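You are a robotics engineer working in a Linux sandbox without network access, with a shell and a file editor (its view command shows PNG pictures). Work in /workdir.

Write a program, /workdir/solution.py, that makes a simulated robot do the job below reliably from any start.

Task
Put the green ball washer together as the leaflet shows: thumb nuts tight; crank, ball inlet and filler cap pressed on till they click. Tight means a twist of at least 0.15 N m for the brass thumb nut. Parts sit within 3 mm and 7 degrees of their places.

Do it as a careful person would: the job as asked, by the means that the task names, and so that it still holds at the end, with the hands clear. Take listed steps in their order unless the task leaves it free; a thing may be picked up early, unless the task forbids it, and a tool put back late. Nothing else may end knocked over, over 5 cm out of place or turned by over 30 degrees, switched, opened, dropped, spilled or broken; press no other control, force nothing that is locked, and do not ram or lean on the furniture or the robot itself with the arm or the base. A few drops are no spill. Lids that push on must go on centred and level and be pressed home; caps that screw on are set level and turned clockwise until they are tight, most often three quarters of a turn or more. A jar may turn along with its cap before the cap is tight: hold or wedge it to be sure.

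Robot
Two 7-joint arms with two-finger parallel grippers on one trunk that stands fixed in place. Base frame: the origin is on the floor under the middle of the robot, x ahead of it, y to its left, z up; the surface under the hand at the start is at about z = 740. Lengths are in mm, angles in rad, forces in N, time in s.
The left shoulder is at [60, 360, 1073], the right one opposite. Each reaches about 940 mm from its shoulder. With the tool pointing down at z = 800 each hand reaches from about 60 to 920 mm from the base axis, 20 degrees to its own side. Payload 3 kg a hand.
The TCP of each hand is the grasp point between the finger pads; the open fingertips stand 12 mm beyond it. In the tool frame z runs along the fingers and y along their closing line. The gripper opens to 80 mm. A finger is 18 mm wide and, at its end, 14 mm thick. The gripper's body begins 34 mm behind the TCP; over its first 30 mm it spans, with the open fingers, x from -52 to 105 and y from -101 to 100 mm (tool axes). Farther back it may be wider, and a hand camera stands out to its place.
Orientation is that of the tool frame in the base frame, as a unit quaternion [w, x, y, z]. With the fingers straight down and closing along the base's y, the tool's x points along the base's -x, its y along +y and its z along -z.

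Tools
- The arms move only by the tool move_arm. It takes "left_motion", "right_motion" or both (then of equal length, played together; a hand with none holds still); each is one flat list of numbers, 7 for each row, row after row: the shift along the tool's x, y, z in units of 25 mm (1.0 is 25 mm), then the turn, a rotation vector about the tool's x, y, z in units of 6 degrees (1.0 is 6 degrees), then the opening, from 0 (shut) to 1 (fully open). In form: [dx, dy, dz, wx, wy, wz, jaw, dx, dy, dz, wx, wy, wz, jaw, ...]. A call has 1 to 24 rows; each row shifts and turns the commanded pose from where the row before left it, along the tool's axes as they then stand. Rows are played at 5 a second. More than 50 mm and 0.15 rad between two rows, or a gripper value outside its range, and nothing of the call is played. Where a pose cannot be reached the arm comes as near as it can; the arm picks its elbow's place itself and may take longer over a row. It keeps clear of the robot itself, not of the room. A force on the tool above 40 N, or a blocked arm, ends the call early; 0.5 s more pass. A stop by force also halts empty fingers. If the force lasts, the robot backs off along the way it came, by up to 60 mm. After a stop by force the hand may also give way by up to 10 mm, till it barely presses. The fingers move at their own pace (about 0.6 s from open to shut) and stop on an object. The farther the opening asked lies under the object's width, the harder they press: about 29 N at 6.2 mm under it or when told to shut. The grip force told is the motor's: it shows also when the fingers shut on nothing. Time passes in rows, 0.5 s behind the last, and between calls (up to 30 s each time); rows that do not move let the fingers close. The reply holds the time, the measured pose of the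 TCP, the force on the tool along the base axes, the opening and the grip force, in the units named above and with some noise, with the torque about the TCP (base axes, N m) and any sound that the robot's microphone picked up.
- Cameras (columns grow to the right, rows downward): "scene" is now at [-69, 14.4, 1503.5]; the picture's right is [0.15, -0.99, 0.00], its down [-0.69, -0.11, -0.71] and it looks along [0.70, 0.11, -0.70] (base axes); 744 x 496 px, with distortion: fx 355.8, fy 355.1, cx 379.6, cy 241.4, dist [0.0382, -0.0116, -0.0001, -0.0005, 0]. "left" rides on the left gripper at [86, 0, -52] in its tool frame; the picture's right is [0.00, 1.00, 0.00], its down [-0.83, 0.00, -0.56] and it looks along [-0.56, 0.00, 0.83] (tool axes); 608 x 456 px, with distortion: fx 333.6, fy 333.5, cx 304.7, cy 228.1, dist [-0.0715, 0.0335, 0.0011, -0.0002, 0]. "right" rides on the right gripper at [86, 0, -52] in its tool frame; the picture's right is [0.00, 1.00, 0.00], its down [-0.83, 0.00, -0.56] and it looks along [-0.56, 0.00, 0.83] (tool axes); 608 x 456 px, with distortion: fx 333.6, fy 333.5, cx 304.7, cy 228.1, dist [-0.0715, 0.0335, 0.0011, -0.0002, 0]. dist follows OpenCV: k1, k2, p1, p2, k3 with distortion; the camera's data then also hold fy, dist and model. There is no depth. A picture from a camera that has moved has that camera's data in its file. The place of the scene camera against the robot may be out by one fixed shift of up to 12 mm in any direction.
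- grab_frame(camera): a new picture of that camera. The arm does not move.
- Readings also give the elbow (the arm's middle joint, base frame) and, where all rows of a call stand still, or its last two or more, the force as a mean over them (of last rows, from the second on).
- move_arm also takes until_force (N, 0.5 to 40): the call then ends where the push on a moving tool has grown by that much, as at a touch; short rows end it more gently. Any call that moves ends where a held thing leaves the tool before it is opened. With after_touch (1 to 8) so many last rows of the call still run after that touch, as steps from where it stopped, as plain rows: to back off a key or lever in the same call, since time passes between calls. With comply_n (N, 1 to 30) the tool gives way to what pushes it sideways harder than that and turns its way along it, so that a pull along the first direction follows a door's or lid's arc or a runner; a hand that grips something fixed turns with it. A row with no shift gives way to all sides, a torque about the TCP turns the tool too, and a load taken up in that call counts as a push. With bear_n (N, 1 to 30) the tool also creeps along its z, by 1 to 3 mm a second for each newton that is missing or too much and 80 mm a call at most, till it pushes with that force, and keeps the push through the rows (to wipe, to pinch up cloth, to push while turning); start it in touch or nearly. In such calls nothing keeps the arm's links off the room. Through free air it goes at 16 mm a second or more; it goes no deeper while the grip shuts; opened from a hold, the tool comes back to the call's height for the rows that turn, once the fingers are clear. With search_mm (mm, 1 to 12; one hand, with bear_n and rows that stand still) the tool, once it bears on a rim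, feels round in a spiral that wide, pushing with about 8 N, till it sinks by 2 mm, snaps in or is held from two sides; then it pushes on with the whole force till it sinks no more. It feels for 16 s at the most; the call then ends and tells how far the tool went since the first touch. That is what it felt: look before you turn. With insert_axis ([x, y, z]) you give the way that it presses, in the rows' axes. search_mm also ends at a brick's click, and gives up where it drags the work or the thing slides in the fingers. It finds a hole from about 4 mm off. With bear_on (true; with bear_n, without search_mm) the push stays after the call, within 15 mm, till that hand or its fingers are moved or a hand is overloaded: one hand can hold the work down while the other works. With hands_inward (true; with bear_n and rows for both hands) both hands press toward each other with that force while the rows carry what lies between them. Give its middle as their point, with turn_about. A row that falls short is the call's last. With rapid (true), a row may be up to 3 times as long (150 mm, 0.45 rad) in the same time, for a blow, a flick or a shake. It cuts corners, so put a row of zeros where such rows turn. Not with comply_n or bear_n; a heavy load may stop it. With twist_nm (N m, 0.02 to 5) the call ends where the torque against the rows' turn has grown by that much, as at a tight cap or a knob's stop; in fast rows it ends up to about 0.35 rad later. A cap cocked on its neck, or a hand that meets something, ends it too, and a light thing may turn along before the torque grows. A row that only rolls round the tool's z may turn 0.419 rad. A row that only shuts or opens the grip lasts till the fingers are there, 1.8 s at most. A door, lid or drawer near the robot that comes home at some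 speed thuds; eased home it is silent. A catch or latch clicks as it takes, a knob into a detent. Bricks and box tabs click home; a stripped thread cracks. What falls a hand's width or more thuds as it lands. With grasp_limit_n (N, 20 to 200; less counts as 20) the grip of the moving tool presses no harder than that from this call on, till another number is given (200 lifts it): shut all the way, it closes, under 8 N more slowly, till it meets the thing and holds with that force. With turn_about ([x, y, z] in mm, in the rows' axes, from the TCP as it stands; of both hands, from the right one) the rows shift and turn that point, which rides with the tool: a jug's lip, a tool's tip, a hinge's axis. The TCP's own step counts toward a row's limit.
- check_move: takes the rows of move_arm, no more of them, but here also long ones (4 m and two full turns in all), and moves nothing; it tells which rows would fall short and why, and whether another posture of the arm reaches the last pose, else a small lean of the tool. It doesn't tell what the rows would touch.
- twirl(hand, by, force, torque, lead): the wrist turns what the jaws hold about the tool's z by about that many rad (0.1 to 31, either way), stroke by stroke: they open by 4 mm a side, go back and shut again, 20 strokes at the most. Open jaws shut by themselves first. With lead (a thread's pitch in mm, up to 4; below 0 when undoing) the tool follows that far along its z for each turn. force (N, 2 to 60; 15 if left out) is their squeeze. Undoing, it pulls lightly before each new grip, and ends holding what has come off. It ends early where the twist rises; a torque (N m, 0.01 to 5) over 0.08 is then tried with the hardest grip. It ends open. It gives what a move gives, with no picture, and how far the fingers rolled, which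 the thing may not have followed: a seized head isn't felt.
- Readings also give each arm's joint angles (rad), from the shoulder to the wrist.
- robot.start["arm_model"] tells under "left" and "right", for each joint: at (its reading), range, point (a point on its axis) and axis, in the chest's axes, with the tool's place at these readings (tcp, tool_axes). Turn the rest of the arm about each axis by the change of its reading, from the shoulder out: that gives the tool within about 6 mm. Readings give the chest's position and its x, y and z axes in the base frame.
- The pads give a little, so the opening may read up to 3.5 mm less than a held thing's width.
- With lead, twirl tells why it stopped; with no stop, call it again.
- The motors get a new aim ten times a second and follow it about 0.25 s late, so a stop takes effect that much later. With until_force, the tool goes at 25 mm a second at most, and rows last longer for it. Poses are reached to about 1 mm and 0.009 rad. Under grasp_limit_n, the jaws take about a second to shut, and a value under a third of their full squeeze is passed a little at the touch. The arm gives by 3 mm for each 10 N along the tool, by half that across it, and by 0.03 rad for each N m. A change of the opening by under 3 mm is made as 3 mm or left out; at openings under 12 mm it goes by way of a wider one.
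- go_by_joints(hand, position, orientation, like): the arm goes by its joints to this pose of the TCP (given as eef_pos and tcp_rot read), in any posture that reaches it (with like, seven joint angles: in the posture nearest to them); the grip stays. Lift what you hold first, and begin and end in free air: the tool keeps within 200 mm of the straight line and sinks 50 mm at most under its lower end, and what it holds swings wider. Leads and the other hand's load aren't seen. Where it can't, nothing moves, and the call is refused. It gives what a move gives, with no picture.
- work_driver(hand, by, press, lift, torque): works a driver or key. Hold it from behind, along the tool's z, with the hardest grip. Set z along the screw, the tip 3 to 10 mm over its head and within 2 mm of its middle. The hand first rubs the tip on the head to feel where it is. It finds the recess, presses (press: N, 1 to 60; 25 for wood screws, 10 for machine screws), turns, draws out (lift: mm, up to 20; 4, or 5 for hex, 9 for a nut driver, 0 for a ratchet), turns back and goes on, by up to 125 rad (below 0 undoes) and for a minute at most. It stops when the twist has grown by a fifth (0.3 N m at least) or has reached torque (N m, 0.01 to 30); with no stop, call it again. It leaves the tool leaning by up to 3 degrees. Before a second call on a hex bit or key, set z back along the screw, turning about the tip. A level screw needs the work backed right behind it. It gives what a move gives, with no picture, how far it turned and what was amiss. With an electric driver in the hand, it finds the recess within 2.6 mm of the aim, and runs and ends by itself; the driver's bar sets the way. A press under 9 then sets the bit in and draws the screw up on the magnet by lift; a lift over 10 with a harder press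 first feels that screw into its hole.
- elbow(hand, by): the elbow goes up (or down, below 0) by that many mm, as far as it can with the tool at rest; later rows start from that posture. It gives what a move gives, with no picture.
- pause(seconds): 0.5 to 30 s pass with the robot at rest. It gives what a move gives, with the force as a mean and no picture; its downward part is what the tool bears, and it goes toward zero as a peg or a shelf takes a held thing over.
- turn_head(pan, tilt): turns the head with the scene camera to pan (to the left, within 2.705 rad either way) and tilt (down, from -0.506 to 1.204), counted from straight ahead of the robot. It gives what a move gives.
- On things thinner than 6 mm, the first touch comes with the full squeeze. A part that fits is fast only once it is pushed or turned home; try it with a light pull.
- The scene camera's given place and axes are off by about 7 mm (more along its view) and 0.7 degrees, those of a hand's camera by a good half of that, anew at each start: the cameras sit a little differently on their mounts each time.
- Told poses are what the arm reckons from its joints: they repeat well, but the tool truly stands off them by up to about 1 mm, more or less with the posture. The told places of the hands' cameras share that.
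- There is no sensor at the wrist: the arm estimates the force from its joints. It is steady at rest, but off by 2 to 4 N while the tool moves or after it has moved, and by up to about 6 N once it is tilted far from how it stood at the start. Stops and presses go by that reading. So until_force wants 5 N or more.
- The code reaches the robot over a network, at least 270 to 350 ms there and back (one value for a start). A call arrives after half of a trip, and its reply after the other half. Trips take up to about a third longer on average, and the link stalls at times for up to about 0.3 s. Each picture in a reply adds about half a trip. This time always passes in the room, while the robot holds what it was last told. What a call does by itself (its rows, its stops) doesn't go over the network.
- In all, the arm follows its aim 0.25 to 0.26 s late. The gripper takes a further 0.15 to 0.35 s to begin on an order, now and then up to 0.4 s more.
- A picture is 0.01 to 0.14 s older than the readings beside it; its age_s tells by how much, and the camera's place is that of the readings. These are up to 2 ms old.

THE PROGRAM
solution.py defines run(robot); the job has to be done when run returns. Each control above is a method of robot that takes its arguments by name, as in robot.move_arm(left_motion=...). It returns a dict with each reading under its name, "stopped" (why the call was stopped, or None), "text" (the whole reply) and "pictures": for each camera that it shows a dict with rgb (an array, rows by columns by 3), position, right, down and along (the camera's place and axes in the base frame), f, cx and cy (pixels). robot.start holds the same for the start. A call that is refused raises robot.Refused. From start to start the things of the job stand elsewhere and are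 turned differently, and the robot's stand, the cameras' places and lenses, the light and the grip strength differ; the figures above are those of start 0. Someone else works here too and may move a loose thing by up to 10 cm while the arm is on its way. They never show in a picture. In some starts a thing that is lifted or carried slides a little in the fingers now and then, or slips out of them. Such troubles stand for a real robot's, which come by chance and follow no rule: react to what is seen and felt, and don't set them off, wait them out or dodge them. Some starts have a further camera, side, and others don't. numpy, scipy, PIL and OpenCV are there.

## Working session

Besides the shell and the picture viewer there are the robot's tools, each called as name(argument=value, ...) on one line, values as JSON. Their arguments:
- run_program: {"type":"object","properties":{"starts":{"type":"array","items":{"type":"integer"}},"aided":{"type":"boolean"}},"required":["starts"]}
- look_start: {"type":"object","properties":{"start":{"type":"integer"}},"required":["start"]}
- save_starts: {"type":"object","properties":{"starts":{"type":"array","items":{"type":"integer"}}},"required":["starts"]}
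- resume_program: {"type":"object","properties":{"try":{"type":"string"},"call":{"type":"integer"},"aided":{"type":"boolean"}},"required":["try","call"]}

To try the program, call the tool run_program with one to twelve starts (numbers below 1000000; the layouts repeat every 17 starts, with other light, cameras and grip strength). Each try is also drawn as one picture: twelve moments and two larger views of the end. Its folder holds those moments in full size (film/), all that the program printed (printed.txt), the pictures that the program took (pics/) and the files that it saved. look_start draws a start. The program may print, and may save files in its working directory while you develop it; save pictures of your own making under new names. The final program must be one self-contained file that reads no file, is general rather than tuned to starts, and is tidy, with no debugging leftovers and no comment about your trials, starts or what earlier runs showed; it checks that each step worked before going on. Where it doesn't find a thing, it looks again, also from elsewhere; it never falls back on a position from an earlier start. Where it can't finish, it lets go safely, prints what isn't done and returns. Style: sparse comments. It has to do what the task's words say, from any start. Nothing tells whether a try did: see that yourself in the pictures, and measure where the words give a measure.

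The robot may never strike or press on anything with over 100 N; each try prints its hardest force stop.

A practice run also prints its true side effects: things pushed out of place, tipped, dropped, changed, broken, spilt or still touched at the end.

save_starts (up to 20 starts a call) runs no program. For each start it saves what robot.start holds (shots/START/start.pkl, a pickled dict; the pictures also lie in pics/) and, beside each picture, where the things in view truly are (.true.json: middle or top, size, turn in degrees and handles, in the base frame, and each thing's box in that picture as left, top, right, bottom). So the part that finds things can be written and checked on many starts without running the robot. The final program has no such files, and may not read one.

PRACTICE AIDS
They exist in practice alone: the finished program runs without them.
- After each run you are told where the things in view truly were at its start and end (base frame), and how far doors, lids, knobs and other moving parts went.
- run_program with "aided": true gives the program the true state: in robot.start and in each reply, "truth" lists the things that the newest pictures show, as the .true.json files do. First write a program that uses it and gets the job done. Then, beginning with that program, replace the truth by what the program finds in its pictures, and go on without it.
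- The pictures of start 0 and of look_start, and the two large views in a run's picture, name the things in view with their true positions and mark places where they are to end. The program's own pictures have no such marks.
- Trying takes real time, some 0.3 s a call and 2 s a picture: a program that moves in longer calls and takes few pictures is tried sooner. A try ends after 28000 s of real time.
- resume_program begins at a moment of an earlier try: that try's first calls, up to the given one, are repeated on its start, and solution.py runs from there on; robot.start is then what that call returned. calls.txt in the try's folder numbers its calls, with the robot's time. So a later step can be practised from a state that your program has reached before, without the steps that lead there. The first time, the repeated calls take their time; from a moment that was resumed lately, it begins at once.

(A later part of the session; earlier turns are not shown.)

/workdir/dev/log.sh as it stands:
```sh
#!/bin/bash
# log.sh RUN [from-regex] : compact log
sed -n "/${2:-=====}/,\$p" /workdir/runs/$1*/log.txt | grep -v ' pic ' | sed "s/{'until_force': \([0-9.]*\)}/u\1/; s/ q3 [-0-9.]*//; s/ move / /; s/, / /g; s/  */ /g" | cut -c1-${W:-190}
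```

```bash
cd /workdir; W=170 dev/log.sh 039_start163 '===== roller' | grep -v '^ #.*g0.[0-9] *$' | head -90
```

```text
===== roller
PLAN roller 0.1s cost 3.4 right w44 tool [826.3 -189.9 790.8 | -3.0 -9.7 -34.7] -> [720.3 49.6 826.3 | -0.0 -0.0 -0.0]
 spot roller [ 822.9 -199.3 772.4] up [0 0 1] yaw -35 0.81+0.78 vis 1.00 range 146 next [0 0 1] 0.75+0.59
 spot upper bearing [ 804.4 -315. 755.9] up [0 0 1] yaw -2 0.87+0.78 vis 1.00 range 227 
 observe 1.5s +roller +upper bearing 
 #157 419s r n11 [825.8 -189.2 791.7] F[-1.8 1.4 5.6] o56.1 g0.0 u10 
 #158 422s r n1 [825.8 -189.1 791.4] F[-2.3 0.9 6.4] o43.8 g30.4 
 fit roller [0.1 0.1 -0.5 | -0.0 -0.0 -0.2] share 0.80 like 0.98
 #160 425s r n10 [825.9 -189.7 866.0] F[-1.2 0.9 -0.6] o44.1 g29.9 
 fit roller [-0.0 0.0 -0.1 | -0.0 -0.0 0.1] share 0.79 like 0.96
 #162 431s r n19 [720.2 50.2 929.8] F[-1.2 0.4 -1.0] o44.1 g30.0 
 #163 434s r n11 [720.8 50.3 874.9] F[-2.0 1.6 2.1] o44.1 g29.8 u12.0 
 fit roller [0.1 -0.0 0.0 | 0.1 0.0 0.0] share 0.74 like 0.93
 washer [0.14 0.02 0.17] [0.68]
 #165 436s r n2 [721.0 50.6 867.8] F[-2.9 1.6 2.1] o44.1 g30.2 
 #166 437s r n3 [720.0 50.1 867.9] F[-2.6 -0.3 1.2] o44.1 g29.8 
 #167 439s r n3 [720.0 49.4 868.4] F[-0.7 0.3 1.7] o44.1 g29.8 
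 #168 442s r n12 [720.1 49.7 828.3] F[-0.7 0.0 0.8] o44.1 g30.1 u8 
 rise 1 left 0.6
 washer [-0.38 0.2 -0.06] [0.71]
 seated 1.19 [-0.2 0.2 0.2 | 0.4 0.0 -0.2] False [1.09 1.03 0.97 0.94 0.86 1.19 1.1 1.06 1.03]
 washer [-0.17 0.08 -0. ] [0.7]
 seated 1.34 [0.6 1.6 3.1 | 4.6 0.2 -1.2] False [1.12 1.04 0.98 0.91 0.93 1.34 1.19 1.07 1.09]
Trouble: the roller does not sit right.
PLAN roller 5.4s cost 30.0 right w56.976867253779524 skewed STOPOVER tool [719.2 41.3 818.9 | 3.8 -3.1 81.4] -> [539.8 -66.3 774.3 | 0.0 -0.0 37.5]
 observe 1.3s LOST roller [720.49 41.7 810.92]
 observe 0.1s cran0.0 
 observe 0.1s 
 observe 0.1s 
 observe 1.5s nut0.7 nut0.6 cran0.0 nut0.0 nut0.0 bear0.0 
 observe 0.2s cran0.0 nut0.0 bear0.0 bear0.0 
 observe 0.1s cran0.0 
 observe 0.8s nut0.3 cran0.0 nut0.0 nut0.0 bear0.0 
 spot roller [ 973.6 -559.8 766.3] up [0 0 1] yaw -91 0.47+0.54 vis 0.11 range 482 
 observe 0.9s nut1.0 nut1.1 nut0.0 bear0.0 bear0.0 
 observe 0.2s bear0.3 bear0.1 
 spot roller [ 718.1 -554.4 766.3] up [0 0 1] yaw -91 0.47+0.61 vis 0.12 range 429 next [0 0 1] 0.47+0.60
 observe 1.9s nut0.6 nut0.8 cran0.0 nut0.0 nut0.0 
 observe 1.4s lid0.2 cran0.0 
 observe 1.8s lid0.2 inle0.1 cap0.8 
 observe 0.1s cap0.6 sign0.3 
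 observe 2.8s 
 observe 1.0s lid0.1 cap0.7 
 observe 0.9s inle0.6 cap1.3 sign0.6 
 spot roller [946.1 654.3 766.3] up [0 0 1] yaw -90 0.46+0.78 vis 0.11 range 426 
 observe 4.0s cap1.4 sign1.2 
 spot roller [724. 654.6 766.3] up [0 0 1] yaw -90 0.45+0.66 vis 0.13 range 431 next [0 0 1] 0.47+0.61
 observe 2.0s lid0.7 inle0.3 cap0.0 
 observe 1.6s lid0.0 cran0.0 
Trouble: no roller was found.
 observe 0.1s cran0.0 
 observe 0.1s 
 observe 0.1s 
 spot roller [ 858.8 -556.2 766.3] up [0 0 1] yaw 90 0.43+0.83 vis 0.06 range 540 next [0 0 1] 0.39+0.19
 observe 1.9s nut0.4 nut0.3 cran0.0 nut0.0 nut0.0 bear0.0 
 observe 0.2s cran0.0 nut0.0 bear0.0 bear0.0 
 spot roller [737.5 189.6 766.3] up [0 0 1] yaw 173 0.48+0.70 vis 0.11 range 390 next [0 0 1] 0.36+0.63
 observe 1.1s 
 observe 1.0s nut0.8 cran0.0 nut0.0 nut0.0 bear0.0 
 observe 1.0s nut0.0 nut0.2 nut0.0 bear0.0 bear0.0 
 observe 0.2s bear0.0 bear0.1 
 spot roller [ 707.1 -554.7 766.3] up [0 0 1] yaw -90 0.46+0.81 vis 0.10 range 423 
 observe 3.5s nut0.4 nut0.5 cran0.0 nut0.0 nut0.0 
 observe 1.2s lid0.0 cran0.0 
 spot roller [872. 655.9 766.3] up [0 0 1] yaw 90 0.41+0.69 vis 0.06 range 546 next [0 0 1] 0.40+0.27
 observe 2.4s lid0.6 inle0.3 cap0.0 
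 observe 0.1s cap0.0 sign0.9 
 observe 0.8s 
 observe 1.2s lid0.1 
 observe 1.0s inle0.4 cap0.0 sign0.2 
 spot roller [946.9 654.7 766.3] up [0 0 1] yaw -90 0.46+0.80 vis 0.14 range 427 
 observe 6.1s cap0.4 sign0.5 
 spot roller [710.5 654.9 766.3] up [0 0 1] yaw -92 0.45+0.68 vis 0.12 range 424 next [0 0 1] 0.44+0.65
 observe 1.9s lid0.3 inle0.4 cap0.0 
 observe 2.0s lid0.0 cran0.0 
!! Stuck no roller was found
Not fitted ['roller' 'right upper bearing' 'left upper bearing' 'crank' 'lid' 'near right thumb nut' 'near left thumb nut' 'far left thumb nut' 'far right thumb nut' 'fil
END calls 255 robot time 669 real 1272 cpu 134
```

```bash
cd /workdir; W=170 dev/log.sh 039_start159 '===== right upper' | grep -v '^ #.*g0.[0-9] *$' | sed '/===== crank/,$d' | head -120
```

```text
===== right upper bearing
PLAN right upper bearing 0.3s cost 1.0 right w13.8 tool [714.7 -226.7 768.0 | 0.0 -0.0 13.5] -> [720.7 -3.5 835.8 | -0.0 -0.0 -0.2]
 observe 0.2s nut0.5 bear1.0 bear1.2 
 #192 482s r n15 [714.3 -226.9 769.6] F[-0.6 1.0 -1.8] o25.6 g0.1 u10 
 #193 484s r n1 [714.1 -227.1 768.7] F[-0.5 1.0 -1.8] o13.7 g32.5 
 fit upper bearing [-0.5 -0.1 -0.0 | -0.0 0.0 0.0] share 0.78 like 0.97
 #195 488s r n11 [713.8 -227.2 867.3] F[0.1 1.1 -2.4] o13.7 g31.8 
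 fit upper bearing [0.0 -0.0 -0.0 | 0.0 -0.0 -0.0] share 0.76 like 0.97
 #197 491s r n13 [719.9 -56.8 886.2] F[-2.6 -0.6 -2.1] o0.0 g25.3 heard: thud stopped in row 11 (right hand): the held thing left the tool; the commanded pose is now the 
Trouble: the upper bearing slipped out of the fingers.
 #198 493s r n5 [720.0 -57.0 916.4] F[-0.5 0.7 -3.0] o0.0 g24.6 
 spot upper bearing [ 732.8 -236.1 747.7] up [0 1 0] yaw -176 0.93+0.93 vis 1.00 range 323 next [0 1 0] 0.85+0.73
 groove 0.36
 observe 1.1s nut0.0 nut0.0 +upper bearing 
PLAN right upper bearing 0.3s cost 1.3 right w13.8 tool [783.4 -265.1 767.8 | -0.0 -0.0 -13.2] -> [720.7 -3.5 835.8 | -0.0 -0.0 -0.2]
 spot upper bearing [ 733.9 -238.2 747.7] up [0 1 0] yaw -177 0.92+0.94 vis 1.00 range 156 next [0 1 0] 0.89+0.81
 groove 0.14
 groove 0.27
 observe 1.5s bear0.3 +upper bearing 
 #204 507s r n15 [783.4 -264.9 768.0] F[-0.6 -0.4 -1.2] o25.9 g0.0 u10 
 #205 508s r n1 [783.4 -264.9 768.3] F[-0.7 -0.4 -1.1] o13.7 g32.1 
 fit upper bearing [0.2 -0.2 -0.0 | -0.0 0.1 0.1] share 0.84 like 0.98
 #207 512s r n11 [783.4 -264.5 866.7] F[0.5 -0.3 -1.7] o0.0 g24.8 stopped in row 11 (right hand): the held thing left the tool; the commanded pose is now the measured one
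Trouble: the upper bearing slipped out of the fingers.
 #208 514s r n5 [783.0 -264.3 896.4] F[-1.3 0.4 -3.9] o0.0 g25.0 
 spot upper bearing [ 789.9 -239.8 747.7] up [0 1 0] yaw 167 0.93+0.96 vis 1.00 range 268 next [0 1 0] 0.89+0.85
 groove 0.12
 groove 0.26
 observe 0.6s nut0.0 bear0.0 +upper bearing 
PLAN right upper bearing 82.1s cost 55.8 right w41.49842883531691 skewed STOPOVER tool [789.9 -239.8 755.7 | 0.0 -0.0 9.7] -> [653.7 -238.4 755.7 | -0.0 -0.0 -22.5]
 spot upper bearing [ 789.8 -240.5 747.7] up [0 1 0] yaw 167 0.93+0.93 vis 1.00 range 176 next [0 1 0] 0.90+0.82
 groove 0.27
 groove 0.27
 observe 0.8s bear0.4 +upper bearing 
 #214 555s r n18 [790.0 -240.1 755.0] F[-0.8 0.4 -0.3] o54.0 g0.0 u10 
 #215 557s r n1 [790.2 -240.1 755.3] F[-0.7 0.3 -0.8] o30.9 g32.2 
 #216 560s r n12 [789.5 -240.4 866.8] F[-1.0 0.4 -3.3] o30.9 g32.2 
 #217 562s r n7 [653.3 -238.0 849.7] F[2.0 0.0 -1.7] o30.9 g32.2 
 observe 0.1s nut0.0 nut1.6 nut0.2 
 #219 568s r n19 [653.9 -238.1 758.7] F[-1.0 -1.1 -1.5] o30.9 g32.1 u10 
 #220 569s r n4 [654.4 -238.2 755.3] F[-1.0 -0.8 0.6] o30.9 g32.3 u6 
PLAN right upper bearing 7.5s cost 29.3 right w33.6 STOPOVER tool [655.8 -236.3 757.1 | -18.8 45.4 42.3] -> [659.9 -244.6 761.6 | 38.6 -16.0 130.4]
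 spot upper bearing [ 649.6 -235.9 747.7] up [0 1 0] yaw 160 0.91+0.98 vis 1.00 range 200 next [0 1 0] 0.87+0.85
 groove 0.23
 observe 2.2s nut0.8 nut0.8 +upper bearing 
PLAN right upper bearing 7.0s cost 30.4 right w33.6 STOPOVER tool [734.0 -235.5 757.1 | -38.9 36.6 87.4] -> [739.9 -204.6 761.6 | 38.6 -16.0 130.4]
 groove 0.2
 observe 0.1s nut0.0 bear0.0 
 #228 603s r n17 [734.7 -234.7 759.3] F[-1.9 -1.9 -2.2] o45.9 g0.0 u10 
 #229 605s r n5 [734.3 -234.6 754.8] F[-1.8 -2.7 -1.4] o45.9 g0.0 u6 
 #230 607s r n1 [734.4 -234.6 754.9] F[-1.6 -2.5 -1.9] o33.5 g32.1 
 #231 610s r n12 [733.8 -235.7 867.0] F[-1.7 -1.7 -3.2] o33.5 g31.7 
 #232 614s r n14 [740.0 -204.3 856.3] F[-0.7 -1.1 -3.9] o33.5 g31.6 
 groove 0.16
 observe 0.2s cran0.0 nut0.0 nut0.7 nut0.0 bear0.7 
 #234 619s r n19 [739.4 -203.1 763.8] F[-0.3 1.0 -1.6] o33.5 g31.1 u10 
 #235 621s r n4 [739.5 -203.3 763.5] F[-0.6 1.1 -1.0] o33.5 g31.5 u6 stopped in row 4 (right hand): TOUCH
PLAN right upper bearing 0.3s cost 1.4 right w13.8 tool [733.7 -198.4 767.8 | 0.0 -0.0 45.0] -> [720.7 -3.5 835.8 | -0.0 -0.0 -0.2]
 spot upper bearing [ 735.3 -198.7 756.3] up [0 0 1] yaw 45 0.86+0.92 vis 1.00 range 169 next [ 0 0 -1] 0.86+0.80
 groove 0.17
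 observe 0.7s nut0.3 nut0.6 +upper bearing 
 #241 636s r n15 [735.4 -199.0 767.8] F[-0.2 1.5 -1.0] o25.6 g0.0 u10 
 #242 637s r n1 [735.5 -199.0 767.9] F[-0.2 1.5 -1.0] o13.7 g31.6 
 fit upper bearing [-0.6 -0.1 -0.0 | 0.1 0.1 0.0] share 0.84 like 0.98
 #244 641s r n11 [734.6 -198.6 866.7] F[-0.2 0.6 -2.6] o13.7 g32.1 
 fit upper bearing [0.0 0.0 -0.0 | 0.1 0.1 -0.0] share 0.78 like 0.97
 #246 645s r n12 [721.3 -2.7 886.1] F[-1.2 -0.1 -2.6] o13.7 g32.6 
 #247 646s r n2 [721.0 -3.3 878.5] F[-1.0 0.6 -1.4] o13.7 g31.7 u12.0 
 fit upper bearing [-0.1 0.0 0.0 | -0.1 -0.0 -0.0] share 0.84 like 0.99
 washer [-0.07 -0.19 0.05] [0.59]
 #249 648s r n2 [721.2 -4.3 871.2] F[-1.6 0.5 -0.5] o13.7 g32.5 
 #250 651s r n10 [720.9 -4.0 837.4] F[0.5 0.5 -0.4] o13.7 g32.2 u8 
 rise 1 left 1.5
 washer [ 0.25 0.02 -0.02] [0.65]
 groove 0.18
 seated 1.66 [-0.2 -0.2 0.2 | 0.7 0.2 -0.3] False []
===== left upper bearing
PLAN left upper bearing 36.6s cost 33.9 right w33.6 STOPOVER tool [650.7 -233.7 757.1 | -29.4 41.7 66.0] -> [653.7 -247.2 761.6 | 25.9 -25.9 87.3]
 groove 0.17
 observe 0.1s nut0.3 nut0.4 bear0.8 
 #257 695s r n17 [650.2 -232.1 759.6] F[-3.0 -3.4 -0.8] o45.8 g0.0 u10 
 #258 697s r n5 [650.1 -233.3 755.0] F[-2.5 -2.6 -1.2] o45.8 g0.0 u6 
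 #259 699s r n1 [650.2 -233.3 755.1] F[-2.5 -2.6 -1.2] o33.5 g32.1 
 #260 702s r n12 [650.2 -232.8 866.5] F[-1.8 -2.5 -2.0] o33.5 g32.0 
 #261 706s r n13 [652.7 -246.9 856.9] F[1.1 0.8 -2.2] o33.5 g32.4 
 observe 0.1s cran0.0 nut0.9 nut0.0 nut0.0 
 #263 711s r n19 [653.0 -246.7 764.6] F[0.1 1.8 -2.6] o33.5 g31.8 u10 
 #264 713s r n4 [652.8 -246.7 763.0] F[0.2 2.2 -2.4] o33.5 g31.9 u6 stopped in row 4 (right hand): TOUCH
PLAN left upper bearing 0.3s cost 3.0 right w13.8 tool [653.7 -238.4 769.3 | -0.0 -10.0 -0.0] -> [721.2 101.3 837.3 | -0.0 -10.0 -0.2]
 spot upper bearing [ 651.4 -240. 756.3] up [0 0 1] yaw 0 0.87+0.88 vis 1.00 range 159 next [ 0 0 -1] 0.87+0.78
 groove 0.14
 observe 1.8s nut0.7 nut1.1 nut1.0 +upper bearing 
 #270 729s r n15 [651.3 -239.7 768.3] F[0.9 0.5 -1.2] o25.6 g0.0 u10 
 #271 731s r n1 [651.3 -239.7 768.5] F[0.9 0.5 -1.3] o13.7 g32.4 
 fit upper bearing [-0.3 -0.2 -0.0 | 0.1 0.0 0.1] share 0.70 like 0.98
 #273 734s r n11 [651.3 -239.5 866.4] F[0.7 1.0 -1.7] o13.7 g32.1 
 fit upper bearing [0.0 0.1 -0.0 | -0.0 0.0 0.0] share 0.72 like 0.98
 #275 741s r n24 [710.1 139.1 915.9] F[-0.5 0.7 -2.4] o13.7 g32.5 
 #276 743s r n5 [720.9 101.3 915.6] F[-0.1 1.0 -0.9] o13.7 g32.1 
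 #277 745s r n8 [721.5 100.8 877.9] F[1.2 0.9 -0.4] o13.7 g32.3 u12.0 
 fit upper bearing [-0.1 -0.1 -0.0 | -0.0 0.1 0.0] share 0.81 like 0.98
 washer [-0.4 -0.39 0.05] [0.56]
 #279 747s r n2 [721.4 101.1 870.9] F[-0.3 0.9 -1.5] o13.7 g31.9 
 #280 748s r n3 [720.4 102.0 870.2] F[-0.7 1.9 -1.7] o13.7 g32.2 
 #281 750s r n3 [720.9 101.0 871.0] F[0.5 1.1 -1.5] o13.7 g32.2 
 #282 751s r n3 [720.8 101.8 871.0] F[-0.3 1.3 -1.8] o13.7 g32.0 
 #283 754s r n10 [721.1 101.3 840.1] F[-2.0 -1.6 3.1] o13.7 g32.4 u8 
 rise 1 left 3.6
 #284 762s r n3 [719.9 100.1 836.4] F[0.4 2.4 -0.9] o13.7 g31.8 {'bear_n': 6 'search_mm': 3 'insert_axis': [0.17523583381704952 -0.0007997089350299724 0.9845261616696945]
 SEARCHED [-1.04 -0.96 -0.1 ]
 #285 763s r n1 [720.1 100.4 837.2] F[0.7 2.3 -2.2] o13.7 g31.7 u8 
 washer [ 0.14 0.1 -0.05] [0.57]
 groove 0.18
 seated 1.7 [-0.0 -0.3 -0.6 | 0.5 0.0 0.1] False []
```

```bash
cd /workdir; ls; wc -l src/*; ls runs | tail -15; W=170 dev/log.sh 039_start159 '===== crank' | head -150
```

```text
dev
log.txt
pics
runs
shots
solution.py
src
src_bak1
src_bak10
src_bak2
src_bak3
src_bak4
src_bak5
src_bak6
src_bak7
src_bak8
src_bak9
start0
v
   238 src/a_geom.py
   176 src/b_models.py
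   218 src/c_vision.py
   196 src/d_kit.py
   213 src/e_find.py
   204 src/f_arm.py
   404 src/g_bench.py
   192 src/h_plan.py
   485 src/i_job.py
  2326 total
038_start213
038_start214
038_start215
039_start159
039_start160
039_start161
039_start162
039_start163
039_start164
039_start165
039_start166
039_start167
039_start168
039_start169
039_start170
===== crank
PLAN crank 0.2s cost 2.2 right w19.4 tool [597.0 -110.2 756.1 | 0.0 -0.0 116.1] -> [762.8 -59.5 813.2 | 0.0 -0.0 89.8]
 #289 773s r n18 [597.2 -109.5 885.8] F[1.1 0.4 -2.4] o31.7 g0.0 
 #290 776s r n9 [596.8 -110.1 842.1] F[0.0 -0.1 -0.5] o31.7 g0.0 u12.0 
 observe 0.2s cran1.2 nut0.5 nut0.6 nut0.9 
 #292 777s r n1 [596.6 -111.3 841.9] F[-0.6 0.0 -1.2] o31.7 g0.1 
 #293 782s r n18 [597.5 -111.3 755.2] F[-0.7 1.4 -1.0] o31.7 g0.0 u10 
 #294 783s r n1 [597.4 -111.4 755.2] F[-0.5 1.4 -1.2] o18.5 g32.2 
 fit crank [-0.0 -0.1 0.1 | -0.1 0.1 0.1] share 0.69 like 0.66
 #296 787s r n12 [597.1 -111.6 866.0] F[-2.0 0.5 -2.2] o18.5 g31.7 
 fit crank [-0.0 -0.2 -0.1 | 0.1 0.0 0.3] share 0.94 like 0.65
 #298 790s r n7 [763.0 -82.9 882.5] F[0.1 0.5 -2.4] o18.5 g32.2 
 fit crank [0.0 -0.1 -0.1 | -0.1 0.1 -0.1] share 0.93 like 0.73
 washer [-0.7 2.57 -0.22] [0.61]
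 #300 792s r n1 [761.7 -80.7 882.2] F[0.9 -0.1 -1.9] o18.5 g31.8 
 fit crank [0.0 -0.0 -0.0 | -0.0 0.1 0.0] share 0.93 like 0.74
 washer [-0.56 -0.04 -0.01] [0.66]
 #302 796s r n16 [760.5 -73.7 812.6] F[-1.0 0.3 -2.4] o18.5 g31.9 
 #303 798s r n4 [760.2 -73.8 812.1] F[-0.7 -1.2 -2.2] o18.5 g32.1 
 #304 800s r n4 [761.4 -73.8 812.9] F[-1.2 -0.9 -2.2] o18.5 g31.9 
 #305 801s r n4 [760.8 -73.8 812.2] F[0.5 -0.8 -3.1] o18.5 g31.9 
 #306 804s r n7 [761.2 -56.3 812.9] F[-0.5 -0.2 -2.5] o18.5 g31.9 u8 
 rise 0.0 left -0.3
 #307 808s l n16 [721.2 134.8 870.0] F[0.0 2.0 -0.8] o0.0 g25.1 
 #308 812s l n12 [722.6 137.3 820.7] F[-0.2 1.5 2.9] o0.0 g24.7 u12.0 stopped in row 12 (left hand): TOUCH
 #309 813s l n4 [720.9 136.1 847.6] F[-0.8 1.2 -1.4] o0.0 g25.5 
Trouble: something is in the way.
 #310 818s l n19 [430.6 472.1 1018.4] F[-0.1 -0.1 -0.9] o0.0 g25.1 
 #311 822s r n14 [596.2 -111.5 870.7] F[0.3 1.1 -1.5] o18.5 g32.2 
 #312 824s r n5 [596.2 -111.1 849.9] F[0.0 0.9 -0.4] o18.5 g31.6 u12.0 
 #313 828s r n19 [596.3 -109.9 759.7] F[0.7 -0.2 -3.1] o18.5 g32.1 u10 
 #314 830s r n4 [596.5 -110.0 755.5] F[1.0 0.7 -1.5] o18.5 g31.8 u6 
 #315 831s r n1 [596.4 -110.0 755.5] F[1.0 0.9 -2.2] o31.5 g0.0 
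 #316 834s r n11 [595.7 -110.5 839.9] F[-0.7 1.3 -2.8] o31.5 g0.0 
PLAN crank 0.2s cost 4.7 right w19.4 tool [597.3 -111.6 757.5 | 10.1 -6.3 115.3] -> [761.4 -57.2 814.7 | 7.8 -7.9 89.3]
 #317 836s r n4 [597.5 -110.4 842.9] F[0.4 -0.1 -2.8] o31.5 g0.0 
 spot crank [ 572.4 -107.8 750.8] up [1 0 0] yaw 26 0.68+0.75 vis 1.00 range 175 
 observe 0.5s nut0.2 nut0.4 nut0.3 +crank 
 #319 838s r n1 [596.2 -109.9 842.7] F[0.9 -0.5 -2.2] o31.5 g0.0 
 #320 843s r n18 [596.3 -109.3 756.5] F[0.5 0.8 -0.7] o31.5 g0.2 u10 
 #321 844s r n1 [596.3 -109.3 756.6] F[0.6 0.7 -0.7] o18.6 g32.0 
 fit crank [0.0 0.2 0.2 | 0.0 -0.1 0.2] share 0.75 like 0.54
 #323 848s r n12 [596.9 -109.1 866.3] F[-0.7 0.7 -3.8] o18.6 g31.9 
 fit crank [0.0 0.1 -0.2 | 0.0 0.0 -0.3] share 0.88 like 0.61
 #325 851s r n7 [760.5 -80.3 882.4] F[-0.8 1.0 -3.2] o18.6 g32.1 
 fit crank [0.0 -0.2 0.1 | -0.0 0.1 -0.3] share 0.91 like 0.64
 washer [0.78 0.22 0.27] [0.57]
 #327 852s r n1 [761.9 -80.3 883.3] F[-0.8 1.3 -2.5] o18.6 g32.1 
 fit crank [0.0 -0.0 0.0 | 0.1 0.0 -0.1] share 0.88 like 0.60
 washer [ 0.78 0.11 -0.19] [0.63]
 #329 857s r n15 [763.6 -73.6 814.6] F[0.4 -0.5 -3.2] o18.6 g32.4 
 #330 858s r n3 [763.2 -73.5 813.7] F[-0.2 -0.5 -3.5] o18.6 g31.9 
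 #331 860s r n3 [762.7 -73.4 814.6] F[-1.3 -0.7 -2.3] o18.6 g31.9 
 #332 861s r n3 [762.6 -73.3 814.4] F[-0.7 -0.3 -3.3] o18.6 g32.1 
 #333 864s r n7 [763.3 -56.3 814.5] F[0.0 0.3 -3.6] o18.6 g32.4 u8 
 rise 0.0 left 0.1
 #334 868s l n16 [722.3 135.1 870.1] F[-1.3 1.4 -1.5] o0.0 g25.2 
 #335 871s l n12 [722.8 137.1 816.4] F[-2.0 2.1 8.7] o0.0 g25.0 u12.0 
 #336 873s l n8 [724.4 136.3 817.4] F[-1.5 2.7 3.6] o0.0 g25.1 u5 stopped in row 4 (left hand): TOUCH
 #337 877s r n20 [764.3 -48.7 815.1] F[-0.5 -3.8 -1.8] o18.9 g32.3 u16 stopped in row 15 (right hand): TOUCH
 pressed 16 [ 0.87 -61.25 68.31] False
 #338 882s r n20 [768.8 -37.0 815.3] F[7.6 -24.7 -0.9] o21.7 g31.9 u25 
 pressed 25 [ 5.18 -49.77 67.82] False
 #339 886s r n20 [769.2 -26.9 813.3] F[-2.9 -10.8 -1.8] o19.4 g31.6 u33 stopped in row 19 (right hand): the force on the tool passed its limit at 41 N (the readings are f
 pressed 33 [ 4.04 -41.44 65.53] False
 #340 888s l n2 [726.3 154.0 820.5] F[-0.1 1.4 -1.7] o0.0 g24.7 
 #341 891s l n10 [725.8 154.3 890.5] F[0.5 1.1 -1.3] o0.0 g24.9 
 #342 893s r n6 [768.9 -50.8 813.4] F[-0.1 2.2 -2.1] o18.9 g31.7 u30 
Trouble: the crank does not click.
 #343 897s l n18 [430.1 470.0 1019.8] F[-0.2 -0.1 -1.2] o0.0 g24.8 
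 #344 901s r n15 [595.0 -102.6 885.3] F[1.2 2.0 -3.2] o18.9 g32.3 
 #345 905s r n16 [595.1 -102.2 1051.4] F[0.1 0.2 -3.6] o18.9 g31.9 
 #346 908s go_b r n0 [430.2 -470.0 1021.4] F[0.3 1.3 -3.0] M[-0.26 -0.2 0.15] o18.7 g31.3 
 #347 913s r n18 [597.5 -109.3 851.4] F[-1.1 -0.4 -2.7] o18.9 g32.3 
 #348 917s r n19 [597.8 -109.6 761.1] F[0.8 -0.1 2.4] o18.9 g31.9 u10 
 #349 919s r n4 [598.1 -109.5 758.8] F[0.0 -0.8 7.6] o18.7 g32.2 u6 
 #350 921s r n1 [598.0 -109.6 758.7] F[0.8 0.2 -1.5] o31.7 g0.0 
 #351 924s r n11 [598.0 -110.0 840.3] F[0.2 0.0 -4.2] o31.7 g0.1 
PLAN crank 0.2s cost 7.1 right w19.4 tool [596.7 -109.8 758.4 | 20.2 -12.7 114.5] -> [763.0 -56.8 815.7 | 15.6 -15.7 88.7]
 #352 926s r n4 [597.3 -110.4 840.9] F[0.2 0.2 -3.2] o31.7 g0.1 
 observe 0.4s nut0.4 cran8.1 LOST crank [ 572.38 -107.85 750.84]
 #354 928s r n2 [602.1 -116.8 841.3] F[-0.1 0.7 -3.2] o31.7 g0.0 
 #355 932s r n17 [602.0 -117.3 757.7] F[0.4 0.9 -2.3] o31.7 g0.0 u10 
 #356 934s r n1 [602.1 -117.3 757.9] F[0.6 1.0 -2.2] o18.6 g31.7 
 fit crank [0.0 -1.0 -0.1 | 0.0 -0.1 0.2] share 0.66 like 0.58
 #358 938s r n12 [601.5 -117.3 866.6] F[0.6 0.6 -3.7] o18.5 g32.5 
 fit crank [0.0 0.9 0.0 | -0.0 -0.0 0.3] share 0.68 like 0.75
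 SLID [-0.0 -0.0 0.7 | 0.0 -0.2 -0.0] 1.65 first 1.24
 #360 941s r n7 [763.6 -81.2 884.4] F[-0.2 0.3 -2.2] o18.5 g31.9 
 fit crank [0.0 -0.2 -0.0 | -0.1 0.1 -0.3] share 0.91 like 0.70
 washer [-0.73 5.71 0.73] [0.43]
 #362 943s r n2 [763.3 -74.8 883.8] F[0.3 -0.9 -2.8] o18.5 g32.2 
 fit crank [0.0 -0.0 -0.0 | -0.0 0.0 -0.0] share 0.92 like 0.69
 washer [ 0.02 2.63 -0.98] [0.64]
 #364 945s r n1 [762.3 -72.8 885.0] F[0.1 -0.3 -3.2] o18.5 g31.6 
 fit crank [0.0 0.0 -0.0 | 0.0 0.0 -0.0] share 0.92 like 0.69
 washer [-0.11 0.06 -0.52] [0.64]
 #366 950s r n17 [760.9 -66.5 815.1] F[0.2 0.9 -1.7] o18.5 g31.8 
 #367 951s r n4 [761.0 -66.1 814.7] F[0.6 0.4 -1.9] o18.5 g32.1 
 #368 954s r n7 [761.2 -48.9 815.4] F[-0.2 0.8 -4.3] o18.5 g32.1 u8 
 rise 0.0 left 0.3
 #369 958s l n16 [723.9 143.6 869.9] F[-1.2 1.4 -1.0] o0.0 g25.0 
 #370 961s l n12 [725.2 146.2 817.0] F[-0.6 2.7 8.9] o0.0 g25.5 u12.0 
 #371 963s l n4 [723.9 145.1 842.2] F[1.6 0.3 -2.4] o0.0 g24.9 
Trouble: something is in the way.
 #372 967s l n19 [430.4 470.2 1020.8] F[0.6 0.0 -0.2] o0.0 g24.6 
 #373 971s r n14 [600.8 -117.1 887.3] F[2.0 1.2 -4.1] o18.5 g32.1 
 #374 973s r n7 [600.3 -116.8 852.9] F[1.1 1.8 -2.3] o18.5 g32.6 u12.0 
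 #375 978s r n19 [599.8 -116.1 760.2] F[0.4 0.3 -1.6] o18.5 g32.5 u10 
 #376 980s r n4 [600.0 -115.9 757.6] F[-0.1 0.9 1.6] o18.5 g32.1 u6 
 #377 981s r n1 [600.2 -116.1 756.7] F[0.8 1.1 -1.7] o31.5 g0.1 
 #378 984s r n11 [600.3 -115.5 841.3] F[0.3 1.0 -3.4] o31.5 g0.1 
PLAN crank 0.1s cost 10.2 right w19.4 tool [601.4 -116.6 755.8 | 0.0 -0.0 115.1] -> [761.7 -48.9 813.2 | 0.0 -0.0 88.9]
 #379 986s r n5 [600.8 -116.2 841.8] F[-0.4 0.1 -1.9] o31.5 g0.0 
 spot crank [ 575.2 -113.1 750.8] up [1 0 0] yaw 25 0.68+0.83 vis 1.00 range 183 
 observe 0.3s nut0.4 nut0.4 nut0.1 +crank 
 #381 988s r n1 [598.5 -115.6 841.8] F[0.4 -0.2 -1.9] o31.5 g0.0 
 #382 993s r n18 [599.1 -115.3 755.9] F[-0.1 -0.2 -1.0] o31.5 g0.0 u10 
 #383 994s r n1 [599.0 -115.4 755.9] F[-0.1 -0.3 -0.9] o18.6 g32.1 
 fit crank [-0.0 -0.1 0.0 | -0.0 0.0 0.1] share 0.75 like 0.63
 #385 998s r n12 [598.5 -115.7 866.7] F[0.7 0.9 -3.1] o18.6 g31.9 
 fit crank [0.0 -0.1 -0.1 | 0.1 0.0 0.1] share 0.86 like 0.67
 #387 1001s r n7 [761.0 -71.5 882.9] F[0.1 0.9 -2.5] o18.6 g32.2 
 fit crank [0.0 -0.2 -0.1 | -0.1 0.1 -0.2] share 0.97 like 0.74
 washer [-1.77 2.56 -0.04] [0.67]
 #389 1006s r n16 [759.2 -63.1 812.0] F[-0.5 -0.4 -1.7] o18.6 g32.0 
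 #390 1007s r n3 [760.0 -63.1 813.4] F[-0.3 -0.6 -3.3] o18.6 g32.3 
 #391 1009s r n4 [759.8 -62.8 813.8] F[-1.1 -0.5 -3.4] o18.6 g32.0 
 #392 1010s r n4 [759.3 -62.1 813.0] F[-0.3 0.9 -3.6] o18.6 g31.9 
 #393 1013s r n7 [759.9 -45.7 813.1] F[-0.6 -0.8 -3.2] o18.6 g31.8 u8 
 rise 0.0 left -0.1
 #394 1017s l n16 [722.4 146.8 870.2] F[-0.2 0.9 -1.4] o0.0 g24.5 
 #395 1020s l n12 [723.6 147.9 817.7] F[0.0 1.1 9.2] o0.0 g24.9 u12.0 
 #396 1022s l n4 [722.6 147.0 843.3] F[-0.1 1.9 -2.3] o0.0 g24.3 
Trouble: something is in the way.
 #397 1026s l n19 [430.1 470.4 1021.3] F[-0.7 0.8 -0.1] o0.0 g25.0 
 #398 1030s r n14 [599.0 -114.5 870.2] F[0.2 1.2 -2.2] o18.6 g32.1 
 #399 1032s r n4 [599.4 -115.7 850.3] F[-2.0 1.2 -0.4] o18.6 g31.8 u12.0 
 #400 1036s r n19 [600.0 -115.1 759.5] F[-2.4 -0.2 -1.6] o18.6 g32.2 u10 
 #401 1038s r n4 [600.2 -115.1 756.0] F[-2.2 -0.6 0.0] o18.6 g31.8 u6 
 #402 1040s r n1 [600.1 -115.2 755.7] F[-1.9 -0.7 -1.3] o31.6 g0.0 
 #403 1043s r n11 [599.8 -115.6 840.2] F[0.8 0.4 -3.4] o31.6 g0.1 
PLAN crank 0.1s cost 11.8 right w19.4 tool [599.5 -115.5 758.4 | 11.4 17.8 -64.4] -> [759.9 -46.4 815.7 | 15.9 15.6 -90.1]
 #404 1049s r n24 [600.3 -115.7 842.4] F[-0.3 0.7 -2.9] o31.6 g0.1 
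 #405 1050s r n2 [599.7 -115.9 841.8] F[0.3 0.2 -2.5] o31.6 g0.0 
 spot crank [ 575.9 -112.2 750.8] up [1 0 0] yaw 24 0.88+0.81 vis 1.00 range 185 
 observe 0.3s nut0.0 +crank 
 #407 1052s r n1 [599.7 -114.5 841.9] F[1.0 -0.5 -2.6] o31.6 g0.0 
 #408 1056s r n17 [600.4 -115.4 759.1] F[-1.2 0.4 -2.4] o31.6 g0.1 u10 
 #409 1058s r n1 [600.4 -115.2 759.4] F[0.0 0.8 -2.0] o18.5 g31.7 
```

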